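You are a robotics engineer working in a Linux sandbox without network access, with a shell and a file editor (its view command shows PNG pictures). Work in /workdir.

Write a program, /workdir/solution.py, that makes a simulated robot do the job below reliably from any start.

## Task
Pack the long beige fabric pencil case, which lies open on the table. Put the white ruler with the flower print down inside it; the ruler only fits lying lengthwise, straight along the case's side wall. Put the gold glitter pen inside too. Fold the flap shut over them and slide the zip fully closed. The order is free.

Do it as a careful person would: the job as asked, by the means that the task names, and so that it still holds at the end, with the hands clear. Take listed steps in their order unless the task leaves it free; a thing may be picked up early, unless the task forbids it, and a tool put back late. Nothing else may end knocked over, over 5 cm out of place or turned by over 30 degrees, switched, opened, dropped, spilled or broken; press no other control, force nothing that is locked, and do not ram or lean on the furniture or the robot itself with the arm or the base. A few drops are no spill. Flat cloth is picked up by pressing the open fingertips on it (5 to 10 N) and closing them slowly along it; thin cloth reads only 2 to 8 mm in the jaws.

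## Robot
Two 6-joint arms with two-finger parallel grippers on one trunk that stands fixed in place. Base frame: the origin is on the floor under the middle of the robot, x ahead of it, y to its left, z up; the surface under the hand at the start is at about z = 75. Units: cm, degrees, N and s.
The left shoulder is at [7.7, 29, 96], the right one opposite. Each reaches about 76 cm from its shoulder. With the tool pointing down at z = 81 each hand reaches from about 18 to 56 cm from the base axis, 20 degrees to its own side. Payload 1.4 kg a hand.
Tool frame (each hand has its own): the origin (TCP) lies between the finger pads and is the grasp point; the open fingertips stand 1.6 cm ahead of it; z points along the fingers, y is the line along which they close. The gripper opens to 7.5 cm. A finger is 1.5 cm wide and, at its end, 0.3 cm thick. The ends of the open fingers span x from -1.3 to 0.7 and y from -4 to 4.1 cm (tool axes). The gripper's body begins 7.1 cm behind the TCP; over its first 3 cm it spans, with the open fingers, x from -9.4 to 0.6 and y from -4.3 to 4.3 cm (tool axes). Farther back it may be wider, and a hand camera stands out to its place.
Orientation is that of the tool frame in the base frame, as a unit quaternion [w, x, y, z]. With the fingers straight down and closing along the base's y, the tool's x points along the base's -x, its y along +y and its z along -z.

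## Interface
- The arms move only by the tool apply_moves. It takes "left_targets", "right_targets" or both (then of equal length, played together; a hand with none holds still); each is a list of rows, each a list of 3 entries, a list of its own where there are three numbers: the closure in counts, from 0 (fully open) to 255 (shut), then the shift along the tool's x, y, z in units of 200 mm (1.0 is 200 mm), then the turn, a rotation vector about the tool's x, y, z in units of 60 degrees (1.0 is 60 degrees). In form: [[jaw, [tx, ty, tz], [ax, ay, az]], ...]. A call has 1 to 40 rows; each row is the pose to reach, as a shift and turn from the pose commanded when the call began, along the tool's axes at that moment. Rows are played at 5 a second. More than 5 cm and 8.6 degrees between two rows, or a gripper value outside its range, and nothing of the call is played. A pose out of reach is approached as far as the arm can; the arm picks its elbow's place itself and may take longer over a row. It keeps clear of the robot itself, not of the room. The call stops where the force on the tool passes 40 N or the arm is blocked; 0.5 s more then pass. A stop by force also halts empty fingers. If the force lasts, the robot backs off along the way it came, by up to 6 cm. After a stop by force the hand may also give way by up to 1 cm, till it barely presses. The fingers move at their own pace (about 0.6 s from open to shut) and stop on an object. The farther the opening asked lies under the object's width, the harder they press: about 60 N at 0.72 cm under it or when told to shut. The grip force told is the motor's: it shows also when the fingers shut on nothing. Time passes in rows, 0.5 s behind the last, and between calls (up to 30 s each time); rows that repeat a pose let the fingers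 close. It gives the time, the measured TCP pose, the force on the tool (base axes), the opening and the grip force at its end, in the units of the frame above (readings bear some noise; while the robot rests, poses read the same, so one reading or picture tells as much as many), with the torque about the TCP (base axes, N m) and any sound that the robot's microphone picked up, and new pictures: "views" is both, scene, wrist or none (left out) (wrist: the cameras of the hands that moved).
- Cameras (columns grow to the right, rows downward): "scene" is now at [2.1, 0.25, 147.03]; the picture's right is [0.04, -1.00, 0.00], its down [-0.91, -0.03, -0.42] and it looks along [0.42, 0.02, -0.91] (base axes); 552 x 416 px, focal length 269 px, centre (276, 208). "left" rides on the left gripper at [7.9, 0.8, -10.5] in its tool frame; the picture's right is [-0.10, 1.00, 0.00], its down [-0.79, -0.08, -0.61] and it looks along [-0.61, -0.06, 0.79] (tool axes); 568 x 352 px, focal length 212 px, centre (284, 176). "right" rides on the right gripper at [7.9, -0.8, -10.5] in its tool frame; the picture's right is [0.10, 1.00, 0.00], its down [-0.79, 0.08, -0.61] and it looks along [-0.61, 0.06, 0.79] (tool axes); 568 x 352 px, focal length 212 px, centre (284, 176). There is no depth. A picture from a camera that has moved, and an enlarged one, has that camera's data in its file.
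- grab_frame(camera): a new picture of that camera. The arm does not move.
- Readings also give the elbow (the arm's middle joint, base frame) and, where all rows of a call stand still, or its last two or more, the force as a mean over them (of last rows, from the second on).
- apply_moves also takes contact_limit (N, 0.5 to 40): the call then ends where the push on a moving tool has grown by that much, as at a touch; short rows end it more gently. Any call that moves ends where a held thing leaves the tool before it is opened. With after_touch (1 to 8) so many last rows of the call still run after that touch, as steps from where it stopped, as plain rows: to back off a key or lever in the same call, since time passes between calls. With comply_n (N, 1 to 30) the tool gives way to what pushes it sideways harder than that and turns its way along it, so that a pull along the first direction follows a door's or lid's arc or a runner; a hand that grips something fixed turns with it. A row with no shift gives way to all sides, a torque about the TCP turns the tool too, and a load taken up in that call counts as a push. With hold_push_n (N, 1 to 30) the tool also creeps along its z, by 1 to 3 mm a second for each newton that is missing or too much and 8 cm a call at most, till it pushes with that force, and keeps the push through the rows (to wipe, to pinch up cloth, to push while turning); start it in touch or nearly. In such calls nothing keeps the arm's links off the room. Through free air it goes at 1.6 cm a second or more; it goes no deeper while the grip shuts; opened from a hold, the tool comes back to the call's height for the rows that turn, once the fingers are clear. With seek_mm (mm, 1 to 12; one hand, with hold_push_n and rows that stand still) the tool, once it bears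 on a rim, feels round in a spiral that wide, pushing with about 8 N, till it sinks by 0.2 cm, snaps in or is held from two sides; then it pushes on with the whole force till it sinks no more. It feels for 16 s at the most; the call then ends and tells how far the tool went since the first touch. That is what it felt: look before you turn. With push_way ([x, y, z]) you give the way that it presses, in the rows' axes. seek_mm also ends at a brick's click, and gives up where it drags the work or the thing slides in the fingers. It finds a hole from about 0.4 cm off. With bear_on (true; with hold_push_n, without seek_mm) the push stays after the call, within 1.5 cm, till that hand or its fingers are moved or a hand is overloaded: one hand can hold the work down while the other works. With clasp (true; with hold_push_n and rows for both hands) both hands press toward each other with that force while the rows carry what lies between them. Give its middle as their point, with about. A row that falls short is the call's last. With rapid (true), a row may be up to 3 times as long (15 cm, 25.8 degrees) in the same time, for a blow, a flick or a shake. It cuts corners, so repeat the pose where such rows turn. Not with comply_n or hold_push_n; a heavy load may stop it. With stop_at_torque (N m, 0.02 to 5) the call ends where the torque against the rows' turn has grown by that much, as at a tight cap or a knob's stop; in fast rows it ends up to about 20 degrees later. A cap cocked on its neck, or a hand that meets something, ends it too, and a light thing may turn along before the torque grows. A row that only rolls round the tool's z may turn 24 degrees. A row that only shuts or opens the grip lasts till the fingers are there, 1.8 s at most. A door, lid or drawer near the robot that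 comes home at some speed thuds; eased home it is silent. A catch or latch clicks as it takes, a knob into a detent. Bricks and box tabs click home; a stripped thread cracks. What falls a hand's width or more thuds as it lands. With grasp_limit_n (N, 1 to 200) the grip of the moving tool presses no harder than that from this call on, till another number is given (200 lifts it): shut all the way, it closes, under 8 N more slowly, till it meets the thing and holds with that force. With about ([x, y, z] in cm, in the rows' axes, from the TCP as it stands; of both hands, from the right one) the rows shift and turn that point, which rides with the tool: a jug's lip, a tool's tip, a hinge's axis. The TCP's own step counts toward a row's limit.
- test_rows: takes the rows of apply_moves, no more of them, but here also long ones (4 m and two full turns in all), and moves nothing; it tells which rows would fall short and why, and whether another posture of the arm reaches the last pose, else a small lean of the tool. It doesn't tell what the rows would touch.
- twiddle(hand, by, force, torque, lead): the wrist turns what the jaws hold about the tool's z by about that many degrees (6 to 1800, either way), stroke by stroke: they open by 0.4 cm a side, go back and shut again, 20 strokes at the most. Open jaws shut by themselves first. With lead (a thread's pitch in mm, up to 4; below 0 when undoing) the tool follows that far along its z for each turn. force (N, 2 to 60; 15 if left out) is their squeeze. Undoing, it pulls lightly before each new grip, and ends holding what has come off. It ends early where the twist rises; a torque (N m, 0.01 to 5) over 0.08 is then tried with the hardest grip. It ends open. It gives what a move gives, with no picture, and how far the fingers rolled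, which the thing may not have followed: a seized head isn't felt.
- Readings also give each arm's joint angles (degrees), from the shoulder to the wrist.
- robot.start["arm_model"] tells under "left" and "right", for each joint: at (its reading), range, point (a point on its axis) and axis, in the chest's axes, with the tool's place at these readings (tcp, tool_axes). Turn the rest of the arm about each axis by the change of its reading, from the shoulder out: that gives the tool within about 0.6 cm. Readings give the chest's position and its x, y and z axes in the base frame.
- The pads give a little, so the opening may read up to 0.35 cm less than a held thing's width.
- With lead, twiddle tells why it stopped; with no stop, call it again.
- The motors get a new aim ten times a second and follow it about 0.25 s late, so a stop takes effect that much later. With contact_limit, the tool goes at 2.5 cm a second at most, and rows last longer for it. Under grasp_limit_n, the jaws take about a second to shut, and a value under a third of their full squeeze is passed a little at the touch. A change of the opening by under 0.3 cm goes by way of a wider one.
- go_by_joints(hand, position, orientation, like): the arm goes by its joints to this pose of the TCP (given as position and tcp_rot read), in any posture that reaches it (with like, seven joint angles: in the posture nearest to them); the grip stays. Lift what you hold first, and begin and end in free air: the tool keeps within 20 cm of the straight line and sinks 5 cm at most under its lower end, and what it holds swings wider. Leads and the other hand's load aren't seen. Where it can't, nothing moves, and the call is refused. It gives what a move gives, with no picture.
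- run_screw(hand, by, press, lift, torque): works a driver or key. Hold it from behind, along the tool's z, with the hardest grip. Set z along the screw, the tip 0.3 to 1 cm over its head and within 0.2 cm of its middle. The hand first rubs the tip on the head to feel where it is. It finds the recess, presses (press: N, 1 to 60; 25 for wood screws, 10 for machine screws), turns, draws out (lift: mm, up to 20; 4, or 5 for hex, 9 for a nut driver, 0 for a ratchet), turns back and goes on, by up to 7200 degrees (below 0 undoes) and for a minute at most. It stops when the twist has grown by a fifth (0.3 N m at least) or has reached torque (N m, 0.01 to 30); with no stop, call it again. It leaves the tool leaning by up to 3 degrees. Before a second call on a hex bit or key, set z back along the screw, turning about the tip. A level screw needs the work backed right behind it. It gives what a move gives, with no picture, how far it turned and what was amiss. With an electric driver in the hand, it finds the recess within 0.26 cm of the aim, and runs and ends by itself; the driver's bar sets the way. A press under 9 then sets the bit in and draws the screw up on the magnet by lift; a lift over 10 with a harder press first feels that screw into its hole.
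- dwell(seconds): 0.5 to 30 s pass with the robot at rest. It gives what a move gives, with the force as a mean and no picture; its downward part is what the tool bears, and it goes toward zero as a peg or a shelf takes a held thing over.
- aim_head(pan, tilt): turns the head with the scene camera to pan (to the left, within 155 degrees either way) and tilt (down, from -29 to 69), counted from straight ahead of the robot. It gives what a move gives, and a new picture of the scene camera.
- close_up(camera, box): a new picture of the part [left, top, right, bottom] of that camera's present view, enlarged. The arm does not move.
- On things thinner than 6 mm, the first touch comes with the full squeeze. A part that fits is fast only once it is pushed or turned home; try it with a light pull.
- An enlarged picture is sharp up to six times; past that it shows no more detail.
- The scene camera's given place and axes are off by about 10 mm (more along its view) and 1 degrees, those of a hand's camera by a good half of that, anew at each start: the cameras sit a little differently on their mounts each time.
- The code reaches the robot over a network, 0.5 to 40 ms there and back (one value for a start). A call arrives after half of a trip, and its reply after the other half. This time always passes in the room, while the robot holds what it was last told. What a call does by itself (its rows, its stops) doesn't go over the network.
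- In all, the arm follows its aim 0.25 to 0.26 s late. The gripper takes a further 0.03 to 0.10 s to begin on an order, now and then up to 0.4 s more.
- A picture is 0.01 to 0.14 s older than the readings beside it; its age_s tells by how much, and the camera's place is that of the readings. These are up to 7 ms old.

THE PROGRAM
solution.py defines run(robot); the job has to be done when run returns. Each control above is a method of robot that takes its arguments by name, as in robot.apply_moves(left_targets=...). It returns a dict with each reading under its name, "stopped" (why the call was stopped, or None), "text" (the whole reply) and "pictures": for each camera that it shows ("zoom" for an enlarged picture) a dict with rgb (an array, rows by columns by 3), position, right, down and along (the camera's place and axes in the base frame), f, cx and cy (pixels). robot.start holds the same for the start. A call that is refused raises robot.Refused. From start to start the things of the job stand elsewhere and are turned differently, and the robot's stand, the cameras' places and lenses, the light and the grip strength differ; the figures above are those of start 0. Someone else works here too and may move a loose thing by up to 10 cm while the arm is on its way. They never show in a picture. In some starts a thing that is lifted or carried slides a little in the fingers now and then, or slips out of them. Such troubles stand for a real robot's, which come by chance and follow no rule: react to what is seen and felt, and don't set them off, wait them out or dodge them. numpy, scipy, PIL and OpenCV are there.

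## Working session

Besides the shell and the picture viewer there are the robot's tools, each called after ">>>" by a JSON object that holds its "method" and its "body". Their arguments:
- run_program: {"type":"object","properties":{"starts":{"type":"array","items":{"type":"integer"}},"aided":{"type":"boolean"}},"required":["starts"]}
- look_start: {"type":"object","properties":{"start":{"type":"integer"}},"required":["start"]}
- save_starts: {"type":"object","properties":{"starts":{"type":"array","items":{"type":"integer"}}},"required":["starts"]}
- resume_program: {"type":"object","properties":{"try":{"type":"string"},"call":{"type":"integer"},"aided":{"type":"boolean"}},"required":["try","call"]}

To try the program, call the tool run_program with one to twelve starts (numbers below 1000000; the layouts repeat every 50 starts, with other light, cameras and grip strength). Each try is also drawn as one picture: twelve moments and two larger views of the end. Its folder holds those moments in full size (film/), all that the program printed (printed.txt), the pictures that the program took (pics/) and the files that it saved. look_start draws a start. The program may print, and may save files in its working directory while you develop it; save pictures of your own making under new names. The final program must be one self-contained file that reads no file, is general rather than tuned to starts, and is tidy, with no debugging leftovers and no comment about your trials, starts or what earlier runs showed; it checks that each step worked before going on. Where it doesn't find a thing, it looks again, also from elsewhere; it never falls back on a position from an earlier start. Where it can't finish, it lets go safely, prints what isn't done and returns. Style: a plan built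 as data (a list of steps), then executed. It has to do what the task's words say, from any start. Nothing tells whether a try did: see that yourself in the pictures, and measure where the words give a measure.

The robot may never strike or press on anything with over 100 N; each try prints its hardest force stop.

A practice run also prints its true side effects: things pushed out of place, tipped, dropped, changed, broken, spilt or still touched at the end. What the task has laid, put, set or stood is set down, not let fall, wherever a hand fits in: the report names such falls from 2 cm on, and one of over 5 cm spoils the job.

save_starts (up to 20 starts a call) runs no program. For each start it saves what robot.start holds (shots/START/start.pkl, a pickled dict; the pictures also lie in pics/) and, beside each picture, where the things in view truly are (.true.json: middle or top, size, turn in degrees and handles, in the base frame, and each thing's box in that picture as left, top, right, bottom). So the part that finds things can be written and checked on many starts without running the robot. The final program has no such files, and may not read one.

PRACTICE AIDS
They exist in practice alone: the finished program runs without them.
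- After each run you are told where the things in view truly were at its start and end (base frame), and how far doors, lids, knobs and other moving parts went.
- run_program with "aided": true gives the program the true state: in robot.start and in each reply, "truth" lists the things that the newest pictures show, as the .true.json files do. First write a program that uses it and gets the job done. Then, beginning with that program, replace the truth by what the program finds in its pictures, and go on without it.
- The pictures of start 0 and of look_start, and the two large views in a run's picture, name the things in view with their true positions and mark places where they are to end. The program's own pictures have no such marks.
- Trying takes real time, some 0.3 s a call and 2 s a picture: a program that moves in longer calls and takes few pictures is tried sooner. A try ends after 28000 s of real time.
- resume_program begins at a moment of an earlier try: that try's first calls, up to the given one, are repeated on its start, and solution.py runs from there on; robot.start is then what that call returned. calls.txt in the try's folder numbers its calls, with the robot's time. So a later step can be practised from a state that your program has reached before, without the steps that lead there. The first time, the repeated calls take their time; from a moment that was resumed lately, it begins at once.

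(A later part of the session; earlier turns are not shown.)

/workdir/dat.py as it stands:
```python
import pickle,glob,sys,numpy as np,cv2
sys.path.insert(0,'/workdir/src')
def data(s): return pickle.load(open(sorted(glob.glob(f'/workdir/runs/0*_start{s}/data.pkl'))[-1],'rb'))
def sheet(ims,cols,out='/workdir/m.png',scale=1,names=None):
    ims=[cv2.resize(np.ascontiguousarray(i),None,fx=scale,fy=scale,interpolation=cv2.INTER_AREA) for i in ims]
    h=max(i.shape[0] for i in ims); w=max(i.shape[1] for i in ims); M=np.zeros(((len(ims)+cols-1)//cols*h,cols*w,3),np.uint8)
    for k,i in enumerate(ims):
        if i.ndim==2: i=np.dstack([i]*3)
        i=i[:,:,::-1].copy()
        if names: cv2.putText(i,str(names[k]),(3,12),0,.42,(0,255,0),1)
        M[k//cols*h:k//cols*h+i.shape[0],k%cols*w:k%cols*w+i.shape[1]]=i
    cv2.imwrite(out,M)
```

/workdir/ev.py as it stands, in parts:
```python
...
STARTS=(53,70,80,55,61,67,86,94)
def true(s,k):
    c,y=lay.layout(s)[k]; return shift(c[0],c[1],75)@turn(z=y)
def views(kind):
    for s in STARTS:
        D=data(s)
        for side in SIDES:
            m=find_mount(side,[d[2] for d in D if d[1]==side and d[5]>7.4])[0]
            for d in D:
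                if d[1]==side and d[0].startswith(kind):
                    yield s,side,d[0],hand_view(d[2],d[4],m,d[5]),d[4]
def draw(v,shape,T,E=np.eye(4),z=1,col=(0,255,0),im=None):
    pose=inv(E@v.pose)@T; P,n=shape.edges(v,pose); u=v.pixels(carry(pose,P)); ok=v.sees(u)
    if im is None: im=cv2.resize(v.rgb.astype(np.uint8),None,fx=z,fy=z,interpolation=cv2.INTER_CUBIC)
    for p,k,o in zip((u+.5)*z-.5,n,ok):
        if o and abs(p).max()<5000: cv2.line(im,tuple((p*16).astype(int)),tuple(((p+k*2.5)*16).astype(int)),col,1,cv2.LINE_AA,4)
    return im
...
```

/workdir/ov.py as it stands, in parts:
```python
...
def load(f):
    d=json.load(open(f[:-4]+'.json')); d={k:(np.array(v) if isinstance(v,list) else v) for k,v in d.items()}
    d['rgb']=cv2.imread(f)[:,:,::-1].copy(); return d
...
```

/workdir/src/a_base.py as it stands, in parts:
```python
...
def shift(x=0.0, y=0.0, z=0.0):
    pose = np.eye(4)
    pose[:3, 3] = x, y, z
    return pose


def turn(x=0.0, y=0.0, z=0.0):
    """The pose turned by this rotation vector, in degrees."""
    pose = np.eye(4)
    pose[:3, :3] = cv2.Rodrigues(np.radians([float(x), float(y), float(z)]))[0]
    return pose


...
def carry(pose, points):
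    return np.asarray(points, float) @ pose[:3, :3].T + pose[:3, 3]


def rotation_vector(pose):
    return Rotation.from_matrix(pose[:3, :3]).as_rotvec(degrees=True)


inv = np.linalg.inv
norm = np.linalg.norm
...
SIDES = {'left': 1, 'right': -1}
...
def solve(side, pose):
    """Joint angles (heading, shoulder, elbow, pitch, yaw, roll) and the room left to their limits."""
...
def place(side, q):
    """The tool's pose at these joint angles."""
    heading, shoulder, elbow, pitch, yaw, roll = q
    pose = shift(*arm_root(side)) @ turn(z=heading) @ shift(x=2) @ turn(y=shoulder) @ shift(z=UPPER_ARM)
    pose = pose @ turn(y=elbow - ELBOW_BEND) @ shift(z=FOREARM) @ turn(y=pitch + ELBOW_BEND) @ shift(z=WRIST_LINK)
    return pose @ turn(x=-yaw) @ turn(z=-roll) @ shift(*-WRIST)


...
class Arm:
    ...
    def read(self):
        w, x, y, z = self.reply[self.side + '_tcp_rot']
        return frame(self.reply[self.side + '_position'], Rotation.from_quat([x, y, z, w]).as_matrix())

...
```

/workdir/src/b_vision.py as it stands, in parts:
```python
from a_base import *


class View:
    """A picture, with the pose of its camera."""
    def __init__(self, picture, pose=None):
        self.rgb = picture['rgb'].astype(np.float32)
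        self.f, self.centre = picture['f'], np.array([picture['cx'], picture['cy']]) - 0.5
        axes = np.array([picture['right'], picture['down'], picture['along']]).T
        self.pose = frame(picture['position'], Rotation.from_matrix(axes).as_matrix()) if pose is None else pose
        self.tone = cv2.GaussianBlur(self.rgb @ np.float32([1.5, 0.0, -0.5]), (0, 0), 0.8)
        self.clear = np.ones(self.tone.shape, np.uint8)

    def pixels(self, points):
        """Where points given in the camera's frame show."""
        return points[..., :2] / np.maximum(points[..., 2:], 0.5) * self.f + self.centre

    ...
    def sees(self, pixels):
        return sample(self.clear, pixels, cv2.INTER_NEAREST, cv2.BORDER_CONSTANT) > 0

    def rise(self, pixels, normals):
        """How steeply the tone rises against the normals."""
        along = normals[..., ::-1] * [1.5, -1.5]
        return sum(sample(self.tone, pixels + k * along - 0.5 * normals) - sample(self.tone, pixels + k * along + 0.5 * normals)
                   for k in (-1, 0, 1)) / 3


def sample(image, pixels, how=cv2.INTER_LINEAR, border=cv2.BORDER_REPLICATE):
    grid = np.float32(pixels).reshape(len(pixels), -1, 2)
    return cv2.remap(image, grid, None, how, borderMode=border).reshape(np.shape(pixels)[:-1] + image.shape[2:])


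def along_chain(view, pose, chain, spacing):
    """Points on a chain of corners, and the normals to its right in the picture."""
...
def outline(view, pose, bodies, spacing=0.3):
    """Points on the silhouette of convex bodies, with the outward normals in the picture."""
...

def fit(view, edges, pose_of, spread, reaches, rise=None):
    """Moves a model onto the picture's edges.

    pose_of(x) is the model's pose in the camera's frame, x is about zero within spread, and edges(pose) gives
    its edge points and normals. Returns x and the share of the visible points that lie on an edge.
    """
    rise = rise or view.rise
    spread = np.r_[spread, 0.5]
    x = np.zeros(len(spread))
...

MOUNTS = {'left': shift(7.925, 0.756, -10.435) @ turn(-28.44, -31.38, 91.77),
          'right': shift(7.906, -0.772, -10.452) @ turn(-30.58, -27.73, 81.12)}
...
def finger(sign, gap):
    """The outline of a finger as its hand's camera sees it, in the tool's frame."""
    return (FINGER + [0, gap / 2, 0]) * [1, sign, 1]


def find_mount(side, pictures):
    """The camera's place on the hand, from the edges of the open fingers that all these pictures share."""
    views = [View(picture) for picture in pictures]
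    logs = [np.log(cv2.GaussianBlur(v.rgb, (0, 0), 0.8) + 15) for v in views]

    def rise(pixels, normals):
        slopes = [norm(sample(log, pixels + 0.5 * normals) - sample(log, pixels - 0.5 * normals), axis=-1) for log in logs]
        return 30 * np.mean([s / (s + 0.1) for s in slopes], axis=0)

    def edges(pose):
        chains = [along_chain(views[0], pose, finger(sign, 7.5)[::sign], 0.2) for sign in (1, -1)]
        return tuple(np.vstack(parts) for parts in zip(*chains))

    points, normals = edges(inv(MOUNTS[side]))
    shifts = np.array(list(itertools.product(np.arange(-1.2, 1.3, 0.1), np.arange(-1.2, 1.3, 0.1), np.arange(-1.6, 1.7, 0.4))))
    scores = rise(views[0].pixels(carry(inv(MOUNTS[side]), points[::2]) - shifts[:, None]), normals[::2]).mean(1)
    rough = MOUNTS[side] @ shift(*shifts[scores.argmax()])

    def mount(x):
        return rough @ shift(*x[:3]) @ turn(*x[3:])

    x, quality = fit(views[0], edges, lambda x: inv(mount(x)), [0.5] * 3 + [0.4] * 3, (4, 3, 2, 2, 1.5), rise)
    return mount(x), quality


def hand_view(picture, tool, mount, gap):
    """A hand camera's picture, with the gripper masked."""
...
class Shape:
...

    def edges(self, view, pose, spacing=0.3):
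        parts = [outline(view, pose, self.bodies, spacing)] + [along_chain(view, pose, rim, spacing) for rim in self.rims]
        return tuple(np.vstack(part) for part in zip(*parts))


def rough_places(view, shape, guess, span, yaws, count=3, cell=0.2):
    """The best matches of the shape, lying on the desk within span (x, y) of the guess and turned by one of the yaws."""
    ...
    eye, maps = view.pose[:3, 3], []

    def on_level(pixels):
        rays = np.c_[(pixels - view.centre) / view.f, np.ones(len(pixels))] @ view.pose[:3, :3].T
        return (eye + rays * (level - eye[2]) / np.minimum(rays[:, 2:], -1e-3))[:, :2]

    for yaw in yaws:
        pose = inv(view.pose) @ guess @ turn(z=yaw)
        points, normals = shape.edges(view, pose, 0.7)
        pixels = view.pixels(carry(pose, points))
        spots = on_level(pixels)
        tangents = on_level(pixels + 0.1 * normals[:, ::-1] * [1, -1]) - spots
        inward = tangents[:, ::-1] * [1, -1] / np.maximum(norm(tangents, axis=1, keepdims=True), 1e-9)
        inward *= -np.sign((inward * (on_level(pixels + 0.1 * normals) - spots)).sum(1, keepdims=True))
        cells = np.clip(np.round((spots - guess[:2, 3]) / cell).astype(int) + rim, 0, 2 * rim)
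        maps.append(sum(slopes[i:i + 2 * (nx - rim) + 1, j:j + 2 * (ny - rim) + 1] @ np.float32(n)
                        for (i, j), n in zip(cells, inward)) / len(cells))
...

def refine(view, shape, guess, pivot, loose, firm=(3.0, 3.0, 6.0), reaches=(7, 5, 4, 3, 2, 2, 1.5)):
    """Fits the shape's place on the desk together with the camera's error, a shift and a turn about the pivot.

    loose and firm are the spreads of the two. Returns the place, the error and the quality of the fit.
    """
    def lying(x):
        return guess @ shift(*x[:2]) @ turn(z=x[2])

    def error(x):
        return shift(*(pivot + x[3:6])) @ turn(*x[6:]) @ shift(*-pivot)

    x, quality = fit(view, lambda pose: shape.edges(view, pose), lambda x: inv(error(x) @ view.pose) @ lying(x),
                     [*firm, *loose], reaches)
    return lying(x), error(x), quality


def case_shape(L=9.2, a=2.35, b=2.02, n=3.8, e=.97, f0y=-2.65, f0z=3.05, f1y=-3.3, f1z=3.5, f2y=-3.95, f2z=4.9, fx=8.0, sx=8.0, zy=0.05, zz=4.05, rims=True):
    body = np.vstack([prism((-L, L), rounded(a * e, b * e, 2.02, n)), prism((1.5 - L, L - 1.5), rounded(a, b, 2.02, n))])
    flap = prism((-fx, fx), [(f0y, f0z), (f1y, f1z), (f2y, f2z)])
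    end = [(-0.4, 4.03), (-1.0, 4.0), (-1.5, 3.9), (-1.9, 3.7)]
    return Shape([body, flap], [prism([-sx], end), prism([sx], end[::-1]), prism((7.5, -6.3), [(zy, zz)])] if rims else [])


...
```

View /workdir/m.png

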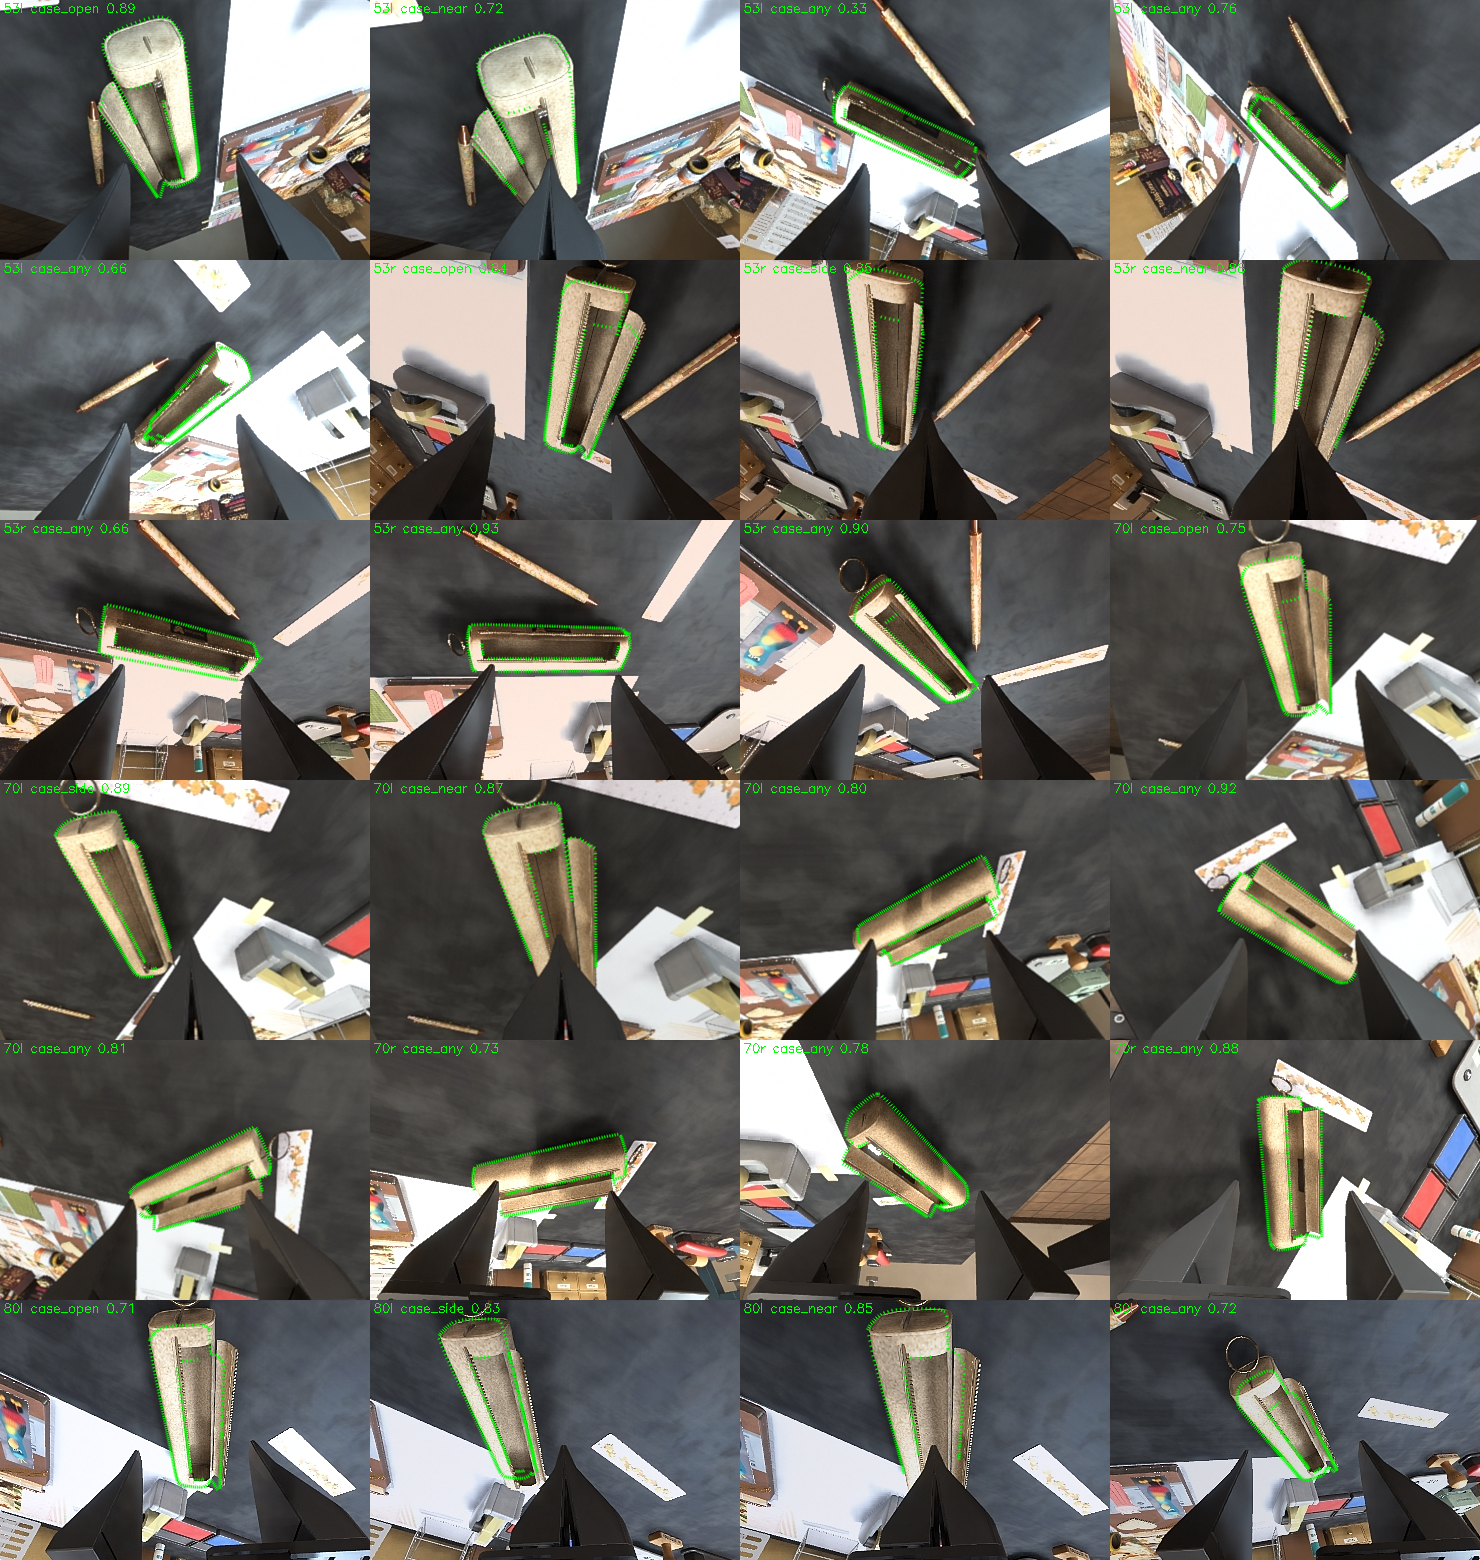

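```bash
cd /workdir; cat > ev2.py <<'E'
from ev import *
def bins(v):
    r,g,b=np.log(cv2.GaussianBlur(v.rgb,(0,0),.8)+12).transpose(2,0,1)
    return (np.clip((r+g+b)/3*8-20,0,24).astype(int),np.clip((r-b)*25+14,0,39).astype(int),np.clip((r+b-2*g)*12+6,0,11).astype(int))
from scipy.ndimage import gaussian_filter
def sil(v,shape,pose):
    m=np.zeros(v.clear.shape,np.uint8)
    for b in shape.bodies: cv2.fillConvexPoly(m,cv2.convexHull(v.pixels(carry(pose,b)).round().astype(np.int32)),1)
    return m
def prob(v,shape,pose,B,e=4):
    m=sil(v,shape,pose); d=cv2.distanceTransform(m,cv2.DIST_L2,3)-cv2.distanceTransform(1-m,cv2.DIST_L2,3)
    H=[]
    for z in (d>e*.5,(d<-e)&(d>-e-25)):
        z=z&(v.clear>0); h=np.zeros((25,40,12)); np.add.at(h,tuple(b[z] for b in B),1); H.append(gaussian_filter(h/max(z.sum(),1),(1.2,1,1))+2e-5)
    return np.float32(H[0]/(H[0]+H[1]))[B]
if __name__=='__main__':
    sh=case_shape(); ims=[]
    for k,(s,side,tag,v,tool) in enumerate(views('case')):
        if k%3: continue
        T0=true(s,'case'); g=rough_places(v,sh,T0,(3,3),[-6,-3,0,3,6],1)[0]
        p=prob(v,sh,inv(v.pose)@g,bins(v))
        ims.append(draw(v,sh,g,im=np.dstack([p*255]*3).astype(np.uint8))[:260,100:470])
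    sheet(ims[:30],6,scale=.75)
E
python ev2.py
```

```text
(no output)
```

View /workdir/m.png

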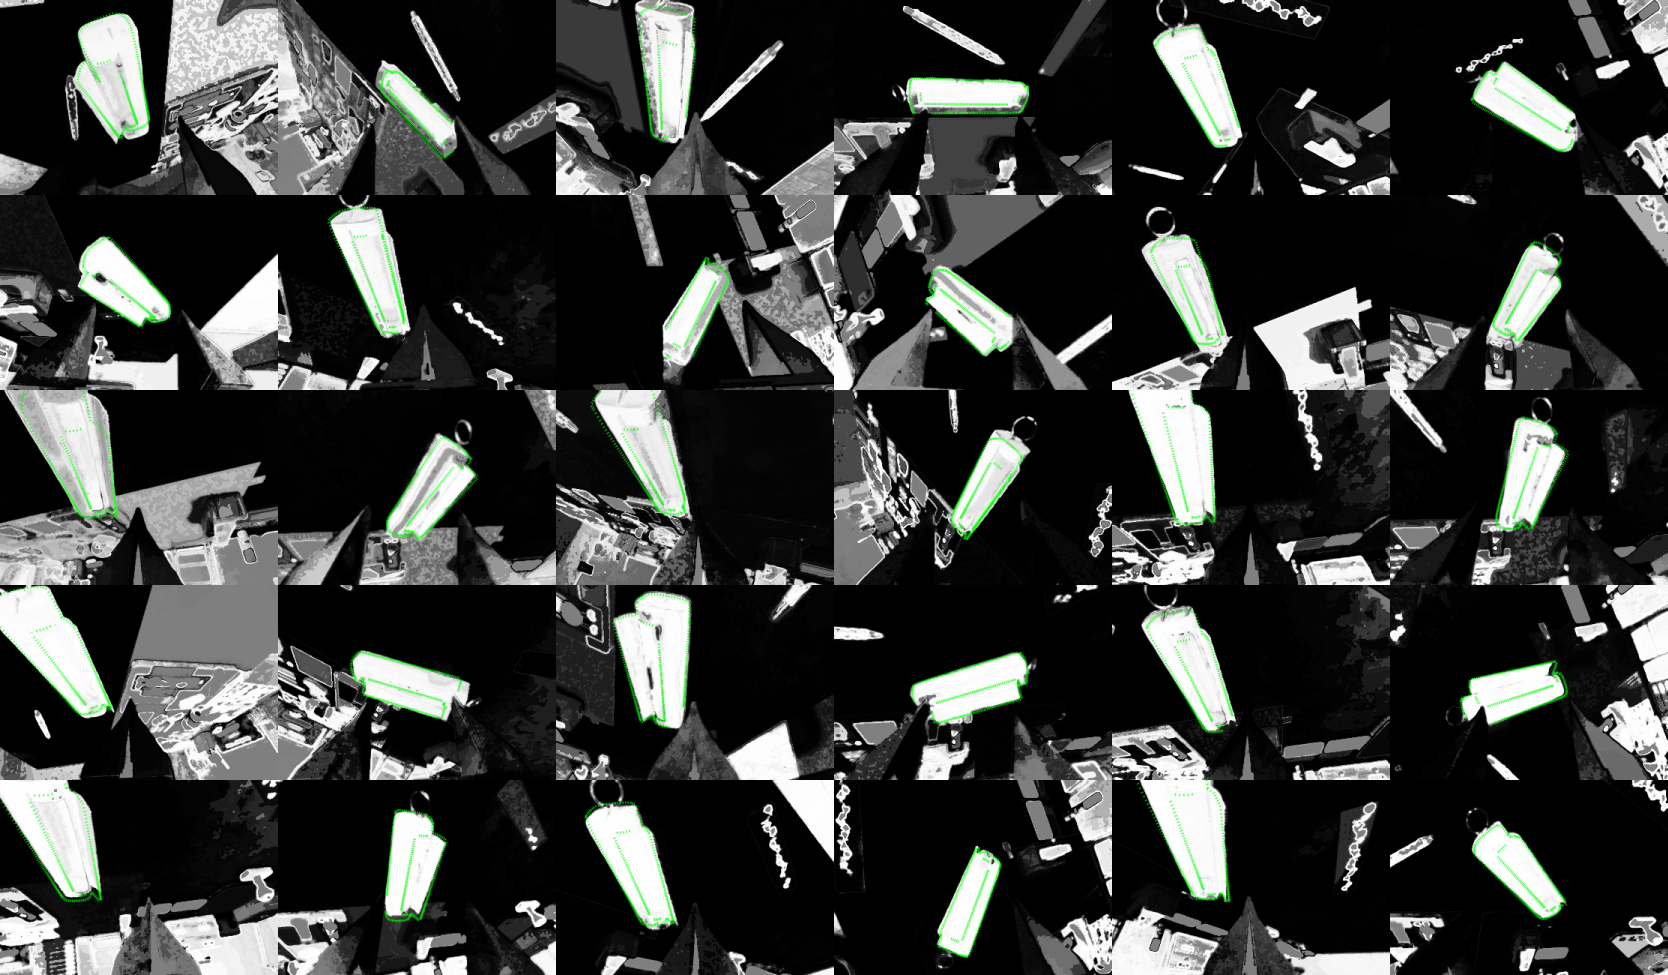

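```bash
cd /workdir; python - <<'E'
s=open('src/b_vision.py').read()
a=s.index('    def rise(self'); b=s.index('def sample(')
s=s[:a]+'''    def likeness(self, shape, pose):
        """How much more each pixel's colour belongs inside the shape's silhouette than around it, from 0 to 1."""
        inside = np.zeros_like(self.clear)
        for body in shape.bodies:
            cv2.fillConvexPoly(inside, cv2.convexHull(self.pixels(carry(pose, body)).round().astype(np.int32)), 1)
        depth = cv2.distanceTransform(inside, cv2.DIST_L2, 3) - cv2.distanceTransform(1 - inside, cv2.DIST_L2, 3)
        red, green, blue = np.log(self.soft + 12).transpose(2, 0, 1)
        colour = np.ravel_multi_index(np.int32([(red + green + blue) * 8 / 3 - 20, (red - blue) * 25 + 14,
                                                (red + blue - 2 * green) * 12 + 6]), (25, 40, 12), mode='clip')
        shares = []
        for zone in (depth > min(2, depth.max() / 3), (depth < -4) & (depth > -28)):
            counts = np.bincount(colour[zone & (self.clear > 0)], minlength=12000).reshape(25, 40, 12)
            shares.append(gaussian_filter(counts / max(counts.sum(), 1), 1.0).ravel() + 2e-5)
        return cv2.GaussianBlur(np.float32(shares[0] / sum(shares))[colour], (0, 0), 0.8)


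def slope(image, pixels, normals, width=1.0):
    """How much the image rises over the width against the normals."""
    along = normals[..., ::-1] * [1.5, -1.5]
    return sum(sample(image, pixels + k * along - width / 2 * normals) - sample(image, pixels + k * along + width / 2 * normals)
               for k in (-1, 0, 1)) / 3


'''+s[b:]
s=s.replace("""        self.tone = cv2.GaussianBlur(self.rgb @ np.float32([1.5, 0.0, -0.5]), (0, 0), 0.8)
""","""        self.soft = cv2.GaussianBlur(self.rgb, (0, 0), 0.7)
        self.tone = self.soft @ np.float32([1.5, 0.0, -0.5])
""").replace("from a_base import *\n","from a_base import *\nfrom scipy.ndimage import gaussian_filter\n")
a=s.index('def fit('); b=s.index('MOUNTS =')
s=s[:a]+'''def fit(view, edges, pose_of, spread, reaches, x=None):
    """Moves a model onto the picture's edges, searching as far as the reaches (pixels), one after the other.

    pose_of(x) is the model's pose in the camera's frame, with x about zero within spread. edges(pose) lists its
    edges as (points, normals, strength), where strength(pixels, normals) rates an edge there from 0 to 1.
    Returns x, whose last entry is how far the edges bleed outward, and the share of the points that lie on one.
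    """
    spread = np.r_[spread, 0.6]
    x = np.zeros(len(spread)) if x is None else x
    for reach in reaches:
        pose, steps = pose_of(x[:-1]), np.arange(-reach - 0.5, reach + 0.6, 0.5)
        parts = []
        for points, normals, strength in edges(pose):
            base = view.pixels(carry(pose, points)) + x[-1] * normals
            if len(base):
                profile = strength(base[:, None] + steps[:, None] * normals[:, None], normals[:, None])
                seen = view.sees(base)
                parts.append((points[seen], normals[seen], profile[seen]))
        points, normals, profile = (np.vstack(part) for part in zip(*parts))
        if len(points) < 12:
            return x, 0.0

        def across(x):
            return (view.pixels(carry(pose_of(x[:-1]), points)) * normals).sum(1) + x[-1]

        middle = profile[:, 1:-1]
        peaks = np.where((middle >= profile[:, :-2]) & (middle > profile[:, 2:]), middle, 0)
        rows, best = np.arange(len(points)), (peaks * np.exp(-(steps[1:-1] / reach) ** 2)).argmax(1)
        a, b, c = (profile[rows, best + k] for k in range(3))
        found = across(x) + steps[best + 1] + np.clip(0.25 * (a - c) / np.minimum(a - 2 * b + c, -1e-6), -0.25, 0.25)
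        trust = np.clip(3 * peaks[rows, best] - 0.3, 0, 1)
        jacobian = np.stack([(across(x + 1e-3 * d) - across(x)) / 1e-3 for d in np.eye(len(x))], 1)
        for _ in range(3):
            miss = found - across(x)
            weight = trust / (1 + (miss / (0.3 + 0.3 * reach)) ** 2) / (2 + 0.1 * reach ** 2)
            x = x + np.linalg.solve(jacobian.T * weight @ jacobian + np.diag(spread ** -2.0),
                                    jacobian.T @ (weight * miss) - x / spread ** 2)
    return x, float(np.mean(trust * (abs(found - across(x)) < 1.0 + view.f / 500)))


'''+s[b:]
s=s.replace("return 30 * np.mean([s / (s + 0.1)","return np.mean([s / (s + 0.1)").replace("""        chains = [along_chain(views[0], pose, finger(sign, 7.5)[::sign], 0.2) for sign in (1, -1)]
        return tuple(np.vstack(parts) for parts in zip(*chains))

    points, normals = edges(inv(MOUNTS[side]))
""","""        return [(*along_chain(views[0], pose, finger(sign, 7.5)[::sign], 0.2), strength) for sign in (1, -1)]

    points, normals = (np.vstack(part) for part in list(zip(*edges(inv(MOUNTS[side]))))[:2])
""").replace("def rise(pixels","def strength(pixels").replace("scores = rise(","scores = strength(").replace("(4, 3, 2, 2, 1.5), rise)","(4, 3, 2, 2, 1.5))").replace("turn(*x[3:])","turn(*x[3:6])")
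s=s.replace('''
    def edges(self, view, pose, spacing=0.3):
        parts = [outline(view, pose, self.bodies, spacing)] + [along_chain(view, pose, rim, spacing) for rim in self.rims]
        return tuple(np.vstack(part) for part in zip(*parts))
''','').replace("shape.edges(view, pose, 0.7)","outline(view, pose, shape.bodies, 0.7)")
a=s.index('def refine('); b=s.index('def case_shape')
s=s[:a]+'''MODE = {'final': 1, 'rims': 1}
def match(view, shape, pose_of, spread, reach=16):
    """Fits the shape first to where its colours end, then to the sharp edges. Returns x and the quality."""
    def by_colour(pixels, normals):
        return slope(likeness, pixels, normals, 3.0)

    def by_step(pixels, normals):
        step = slope(view.soft, pixels[:, [pixels.shape[1] // 2]], normals, 5.0)
        rise = (slope(view.soft, pixels, normals) * step).sum(-1) / (norm(step, axis=-1) + 1e-3)
        return rise / (abs(rise) + 6) * np.clip(2 * slope(likeness, pixels[:, [pixels.shape[1] // 2]], normals, 6.0) + 0.2, 0, 1)

    def by_tone(pixels, normals):
        rise = slope(view.tone, pixels, normals, 1.5)
        return rise / (abs(rise) + 25)

    def edges(strength, rims):
        return lambda pose: ([(*outline(view, pose, shape.bodies), strength)]
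                             + [(*along_chain(view, pose, rim, 0.2), by_tone) for rim in rims])

    x = np.zeros(len(spread) + 1)
    for reaches in ((reach, reach, 0.7 * reach), (0.7 * reach, reach / 2, 6, 4)):
        likeness = view.likeness(shape, pose_of(x[:-1]))
        x, quality = fit(view, edges(by_colour, ()), pose_of, spread, reaches, x)
    x, quality = fit(view, edges(by_colour, shape.rims if MODE['rims'] else ()), pose_of, spread, (4, 3, 3), x)
    if MODE['final']:
        x, quality = fit(view, edges(by_step, shape.rims if MODE['rims'] else ()), pose_of, spread, (2.5, 2, 2), x)
    return x, quality


def refine(view, shape, guess, pivot, loose, firm=(3.0, 3.0, 6.0)):
    """Fits the shape's place on the desk together with the camera's error, a shift and a turn about the pivot.

    loose and firm are the spreads of the two. Returns the place, the error and the quality of the fit.
    """
    def lying(x):
        return guess @ shift(*x[:2]) @ turn(z=x[2])

    def error(x):
        return shift(*(pivot + x[3:6])) @ turn(*x[6:9]) @ shift(*-pivot)

    x, quality = match(view, shape, lambda x: inv(error(x) @ view.pose) @ lying(x), [*firm, *loose])
    return lying(x), error(x), quality


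'''+s[b:]
open('src/b_vision.py','w').write(s)
s=open('ev.py').read()
s=s.replace("P,n=shape.edges(v,pose)","P,n=(np.vstack(p) for p in zip(outline(v,pose,shape.bodies,.4),*[along_chain(v,pose,r,.4) for r in shape.rims]))")
s=s[:s.index("if __name__")]+'''
def cached(kind):
    f=f'/tmp/views_{kind}.pkl'
    if not os.path.exists(f):
        out=[]
        for s in STARTS:
            D=data(s)
            for side in SIDES:
                m=find_mount(side,[d[2] for d in D if d[1]==side and d[5]>7.4])[0]
                out+=[(s,side,d[0],d[2],d[4],m,d[5]) for d in D if d[1]==side and d[0].startswith(kind)]
        pickle.dump(out,open(f,'wb'))
    for s,side,tag,p,tool,m,gap in pickle.load(open(f,'rb')): yield s,side,tag,hand_view(p,tool,m,gap),tool
from scipy.optimize import least_squares
def jointfit(R,verbose=False):
    res=[]
    for key in sorted({r[:2] for r in R}):
        rr=[r for r in R if r[:2]==key]; side=key[1]; T0=true(key[0],'case')
        def err(x):
            out=[]
            for s,_,tag,tool,E2,q in rr:
                t=place(side,solve(side,tool)[0]+x[:6]); d=inv(T0@shift(0,-1,4))@turn(z=0)@E2@tool@inv(t)@T0@shift(0,-1,4)
                out.append([*d[:3,3],*rotation_vector(d)])
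            return np.array(out)
        r=least_squares(lambda x:np.r_[(err(x)/[.3,.3,.3,1.5,1.5,1]).ravel(),x/3],np.zeros(6),loss='soft_l1')
        if verbose: print(key,r.x,np.median(abs(err(r.x)),0))
        res.append(err(r.x))
    res=np.vstack(res); return res
def evaluate(sh,show=False,verbose=False):
    ims=[];nm=[];R=[]
    for s,side,tag,v,tool in cached('case'):
        T0=true(s,'case'); g=rough_places(v,sh,T0,(3,3),[-6,-3,0,3,6],1)[0]
        T,E,q=refine(v,sh,g,tool[:3,3],[.01,.01,.8,3.5,3.5,.01])
        R.append((s,side,tag,tool,T0@inv(T)@E,q))
        if show: ims.append(draw(v,sh,T,E)[:260,100:470]); nm.append(f'{s}{side[0]} {tag} {q:.2f}')
    res=jointfit(R,verbose)
    print('q',np.percentile([r[5] for r in R],[0,10,50]),'median',np.median(abs(res),0),'p90',np.percentile(abs(res),90,axis=0),'mean',np.median(res,0))
    if show:
        o=np.argsort([r[5] for r in R])[:20]; sheet([ims[i] for i in o],4,names=[nm[i] for i in o])
    return R
if __name__=='__main__':
    for f,r in((0,0),(1,0),(0,1)):
        V.MODE.update(final=f,rims=r); evaluate(case_shape())
    V.MODE.update(final=1,rims=1); pickle.dump(evaluate(case_shape(),True,True),open('/tmp/R.pkl','wb'))
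'''
open('ev.py','w').write(s)
E
time python ev.py
```

```text
q [0.31 0.7  0.88] median [0.14 0.16 0.15 1.15 0.66 0.35] p90 [0.42 0.42 0.42 3.1  2.42 1.08] mean [-0.02  0.02 -0.01 -0.68  0.24 -0.07]
q [0.45 0.81 0.92] median [0.1  0.14 0.1  0.8  0.59 0.3 ] p90 [0.37 0.4  0.46 3.06 1.78 0.75] mean [-0.01  0.02 -0.02 -0.41  0.08 -0.05]
q [0.3  0.72 0.86] median [0.14 0.18 0.15 1.68 0.71 0.32] p90 [0.6  0.55 0.63 4.21 2.11 1.01] mean [-0.02  0.02 -0.01 -0.5   0.19 -0.01]
(53, 'left') [ 0.32  1.18  0.99 -1.17  0.94 -1.6 ] [0.24 0.1  0.24 2.2  0.21 0.38]
(53, 'right') [ 0.95  0.65 -0.85  0.5  -2.11 -0.17] [0.11 0.1  0.29 1.27 0.4  0.61]
(55, 'left') [ 1.66  2.67 -1.65  3.26  0.17 -2.87] [0.12 0.37 0.38 0.26 1.16 0.27]
(55, 'right') [-0.92  0.82  0.88  0.09 -0.4   0.16] [0.23 0.18 0.24 2.88 0.7  0.24]
(61, 'left') [ 0.18  1.73 -0.25 -0.44  0.78  0.13] [0.2  0.57 0.16 3.25 0.54 0.63]
(61, 'right') [-0.14 -1.79  3.73 -4.2   0.47  1.99] [0.07 0.19 0.04 1.99 0.85 0.33]
(67, 'left') [ 0.07  1.49 -0.58  0.57  1.16  1.63] [0.14 0.17 0.14 2.02 0.68 0.21]
(67, 'right') [ 0.19 -2.23  4.31 -4.16 -0.86 -1.09] [0.06 0.12 0.13 0.98 0.49 0.07]
(70, 'left') [ 0.38  1.75 -1.65  1.74 -0.15 -4.01] [0.06 0.2  0.1  0.5  0.43 0.23]
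(70, 'right') [-0.13 -0.73  2.7  -2.61  0.65  1.77] [0.16 0.08 0.07 3.13 0.56 0.26]
(80, 'left') [ 0.49  4.16 -3.32  2.11  1.02 -0.73] [0.45 0.16 0.32 1.27 0.78 0.31]
(80, 'right') [-1.15  1.94 -1.76  1.19  0.79  0.12] [0.28 0.09 0.65 0.78 0.28 0.35]
(86, 'left') [-1.01  0.94 -0.13 -0.9   2.94 -0.24] [0.06 0.22 0.15 1.53 0.51 0.24]
(86, 'right') [ 0.69 -1.73  2.79 -4.41  1.22  2.88] [0.17 0.23 0.28 2.51 1.95 0.45]
(94, 'left') [ 1.36  3.28 -2.21  1.41 -0.29 -0.44] [0.26 0.22 0.36 2.72 0.97 0.67]
(94, 'right') [-0.45  1.23  0.26 -2.05 -0.15  3.68] [0.22 0.22 0.45 1.12 0.84 0.33]
q [0.43 0.81 0.88] median [0.14 0.18 0.2  1.65 0.6  0.36] p90 [0.61 0.55 0.66 4.91 2.03 0.99] mean [-0.04  0.04 -0.04 -0.32  0.19 -0.05]
real	0m59.490s
user	0m58.860s
sys	0m1.425s
```

View /workdir/m.png

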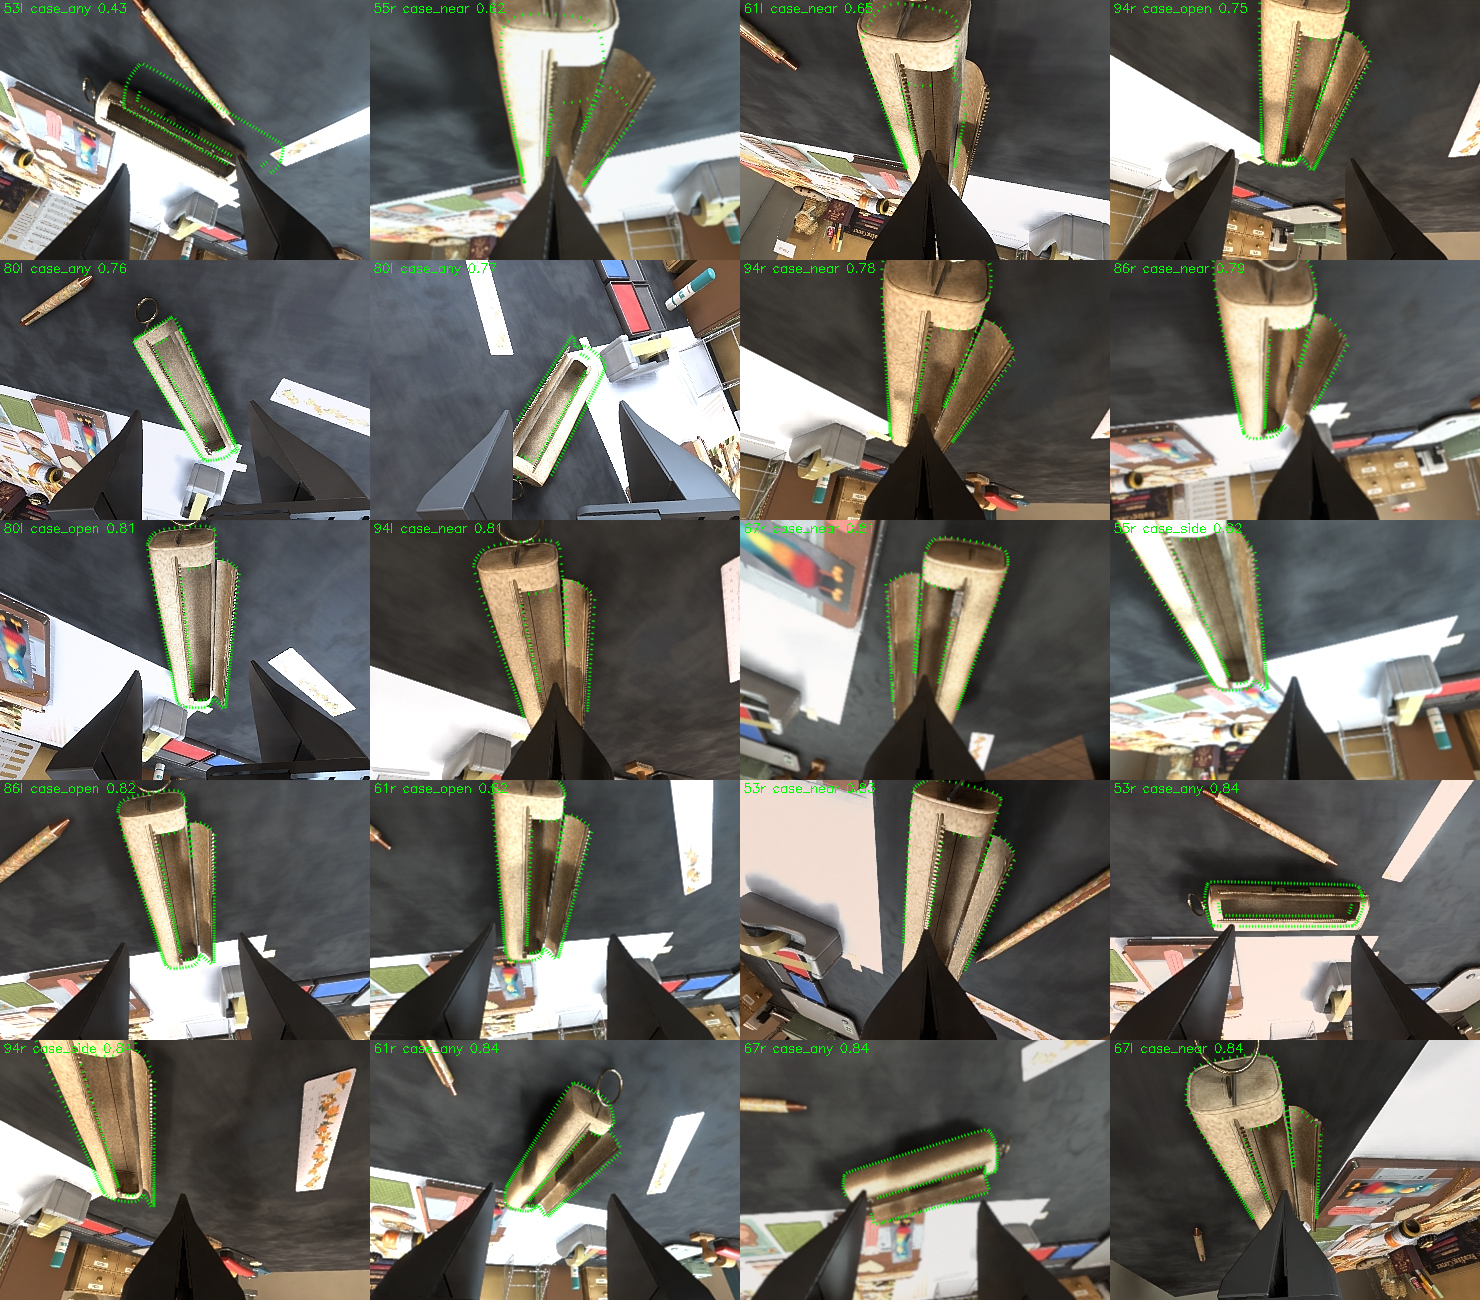

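```bash
cd /workdir; cat > shp.py <<'E'
from ev import *
import inspect
P0={k:v.default for k,v in inspect.signature(case_shape).parameters.items() if k!='rims'}
names=[k for k in P0 if k!='L']
def sdist(u,c,closed):
    if closed: c=np.vstack([c,c[:1]])
    a,b=c[:-1],c[1:]; d=b-a; t=np.clip(((u[:,None]-a)*d).sum(2)/((d*d).sum(1)+1e-9),0,1)
    w=u[:,None]-a-t[...,None]*d; k=norm(w,axis=2).argmin(1); i=np.arange(len(u))
    return np.sign(w[i,k,0]*d[k,1]-w[i,k,1]*d[k,0])*norm(w[i,k],axis=1)
def model(v,sh,pose,obs):
    out=[]
    for k,u in enumerate(obs):
        if not len(u): continue
        if k<2: c=v.pixels(carry(pose,sh.bodies[k])); out.append(sdist(u,c[cv2.convexHull(np.float32(c),returnPoints=False).ravel()],True))
        else: out.append(sdist(u,v.pixels(carry(pose,sh.rims[k-2])),False))
    return np.concatenate(out)
def observe(v,sh,pose):
    z=v.f/212; st=np.arange(-2.5,2.6,.25)*z**.7; like=v.likeness(sh,pose); obs=[]
    P,n=outline(v,pose,sh.bodies); isflap=(P[:,1]<-2.5)
    for P_,n_,rim in [(P[~isflap],n[~isflap],0),(P[isflap],n[isflap],0)]+[(*along_chain(v,pose,r,.2),1) for r in sh.rims]:
        if not len(P_): obs.append(np.zeros((0,2))); continue
        u=v.pixels(carry(pose,P_)); px=u[:,None]+st[:,None]*n_[:,None]
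        if rim: S=slope(v.tone,px,n_[:,None],1.5); ok=S.max(1)>12
        else:
            step=slope(v.soft,u[:,None],n_[:,None],5*z**.7); S=(slope(v.soft,px,n_[:,None])*step).sum(-1)/(norm(step,axis=-1)+1e-3); ok=(S.max(1)>6)&(slope(like,u,n_,6*z**.7)>.4)
        b=S.argmax(1); ok&=v.sees(u)&(b>0)&(b<len(st)-1); obs.append(px[np.arange(len(b)),b][ok])
    return obs
V.MODE.update(final=1,rims=0)
items=[]; sh=case_shape()
for s,side,tag,v,tool in cached('case'):
    T0=true(s,'case'); g=rough_places(v,sh,T0,(3,3),[-6,-3,0,3,6],1)[0]
    T,E,q=refine(v,sh,g,tool[:3,3],[.01,.01,.8,3.5,3.5,.01])
    if q>.85 and tag!='case_near': items.append([v,inv(E@v.pose)@T,0.])
for p in pickle.load(open('ba2.pkl','rb'))[0]:
    if p['position'][2]<14.5: continue
    v=View(p); x,q=match(v,sh,lambda x:inv(v.pose)@shift(*x[:3])@turn(*x[3:6]),[.3]*3+[1.5]*3); print(x,q)
    items.append([v,inv(v.pose)@shift(*x[:3])@turn(*x[3:6]),0.])
print(len(items))
P=dict(P0); sig=np.array([.5 if k=='n' else .03 if k=='e' else .15 for k in names])
for it in range(7):
    sh=case_shape(**P); shs=[case_shape(**{**P,k:P[k]+1e-2}) for k in names]
    H=np.diag(sig**-2.); b=-H@np.array([P[k]-P0[k] for k in names]); keep=[]; RS=[[] for _ in range(5)]
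    for item in items:
        v,pose,bias=item; obs=observe(v,sh,pose); r=model(v,sh,pose,obs)
        Js=np.stack([(model(v,s_,pose,obs)-r)/1e-2 for s_ in shs],1)
        Jp=np.stack([(model(v,sh,pose@shift(*d[:3])@turn(*d[3:]),obs)-r)/1e-2 for d in np.eye(6)*1e-2]+[-np.ones(len(r))],1)
        r=r-bias; w=1/(1+(r/.7)**2)/2
        A=Jp.T*w@Jp+np.diag([1,1,1,.1,.1,.1,6]); B=Jp.T*w@Js; c=-Jp.T@(w*r)-np.r_[np.zeros(6),6*bias]
        H+=Js.T*w@Js-B.T@np.linalg.solve(A,B); b+=-Js.T@(w*r)-B.T@np.linalg.solve(A,c); keep.append((A,B,c))
        for k,x in enumerate(np.split(r,np.cumsum([len(o) for o in obs])[:-1])): RS[k].append(x)
    ds=np.linalg.solve(H,b)
    for k,d in zip(names,ds): P[k]+=d
    for item,(A,B,c) in zip(items,keep):
        d=np.linalg.solve(A,c-B@ds); item[1]=item[1]@shift(*d[:3])@turn(*d[3:6]); item[2]+=d[6]
    print([round(float(np.median(abs(np.concatenate(x)))),2) for x in RS],'bias',np.mean([i[2] for i in items]).round(2),{k:round(float(x),2) for k,x in P.items()})
pickle.dump(P,open('/tmp/P.pkl','wb'))
sh=case_shape(**P); sheet([draw(v,sh,v.pose@pose,z=1.4) for v,pose,_ in [items[i] for i in(-12,-9,-8,-4,-3,-1)]],2)
E
time python shp.py
```

```text
[-0.3  -0.08  0.22 -1.37 -1.45 -0.03  2.26] 0.8502244353294373
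[-0.21 -0.12  0.24 -2.09 -0.05 -0.19  2.12] 0.8406012654304504
[-0.3   0.13  0.13 -0.56 -0.01 -0.18  0.74] 0.6534046530723572
[-0.35  0.02  0.13  1.17  0.47 -0.19  2.26] 0.7410996556282043
[ 0.19 -0.67  0.96  0.07 -0.49 -0.36  1.31] 0.9743219017982483
[-0.34  0.26  0.07  2.51 -0.23  0.09 -0.06] 0.8948521614074707
[-0.08  0.02  0.11  1.21 -1.89  0.21  1.99] 0.9371600151062012
[-0.07  0.16  0.16  0.79 -0.66 -0.17  0.93] 0.6564966440200806
[-0.07  0.    0.14  1.01 -0.4   0.21  2.38] 0.9555403590202332
[ 0.1  -0.04  0.09 -0.27 -0.35  0.17  2.33] 0.8131372928619385
79
[0.5, 0.5, 0.5, 0.75, 1.5] bias -0.03 {'L': 9.2, 'a': 2.39, 'b': 2.05, 'n': 3.79, 'e': 0.97, 'f0y': -2.62, 'f0z': 2.86, 'f1y': -3.31, 'f1z': 3.4, 'f2y': -3.97, 'f2z': 4.84, 'fx': 7.97, 'sx': 7.97, 'zy': 0.08, 'zz': 4.04}
[0.28, 0.33, 0.39, 0.37, 1.02] bias -0.06 {'L': 9.2, 'a': 2.41, 'b': 2.07, 'n': 3.78, 'e': 0.98, 'f0y': -2.62, 'f0z': 2.78, 'f1y': -3.3, 'f1z': 3.34, 'f2y': -3.97, 'f2z': 4.82, 'fx': 7.96, 'sx': 7.96, 'zy': 0.1, 'zz': 4.05}
[0.26, 0.34, 0.37, 0.27, 0.77] bias -0.07 {'L': 9.2, 'a': 2.42, 'b': 2.07, 'n': 3.75, 'e': 0.98, 'f0y': -2.62, 'f0z': 2.75, 'f1y': -3.31, 'f1z': 3.34, 'f2y': -3.97, 'f2z': 4.8, 'fx': 7.95, 'sx': 7.95, 'zy': 0.12, 'zz': 4.07}
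[0.25, 0.36, 0.38, 0.23, 0.63] bias -0.06 {'L': 9.2, 'a': 2.43, 'b': 2.08, 'n': 3.7, 'e': 0.98, 'f0y': -2.62, 'f0z': 2.73, 'f1y': -3.31, 'f1z': 3.31, 'f2y': -3.97, 'f2z': 4.78, 'fx': 7.94, 'sx': 7.95, 'zy': 0.14, 'zz': 4.09}
[0.26, 0.35, 0.38, 0.24, 0.54] bias -0.06 {'L': 9.2, 'a': 2.44, 'b': 2.09, 'n': 3.64, 'e': 0.98, 'f0y': -2.62, 'f0z': 2.71, 'f1y': -3.31, 'f1z': 3.31, 'f2y': -3.97, 'f2z': 4.78, 'fx': 7.93, 'sx': 7.95, 'zy': 0.16, 'zz': 4.12}
[0.26, 0.35, 0.37, 0.22, 0.44] bias -0.06 {'L': 9.2, 'a': 2.44, 'b': 2.1, 'n': 3.62, 'e': 0.98, 'f0y': -2.62, 'f0z': 2.69, 'f1y': -3.32, 'f1z': 3.32, 'f2y': -3.97, 'f2z': 4.77, 'fx': 7.92, 'sx': 7.94, 'zy': 0.18, 'zz': 4.15}
[0.26, 0.35, 0.34, 0.22, 0.4] bias -0.05 {'L': 9.2, 'a': 2.44, 'b': 2.09, 'n': 3.6, 'e': 0.98, 'f0y': -2.62, 'f0z': 2.67, 'f1y': -3.32, 'f1z': 3.33, 'f2y': -3.97, 'f2z': 4.76, 'fx': 7.92, 'sx': 7.94, 'zy': 0.19, 'zz': 4.17}
real	0m31.538s
user	0m29.706s
sys	0m1.603s
```

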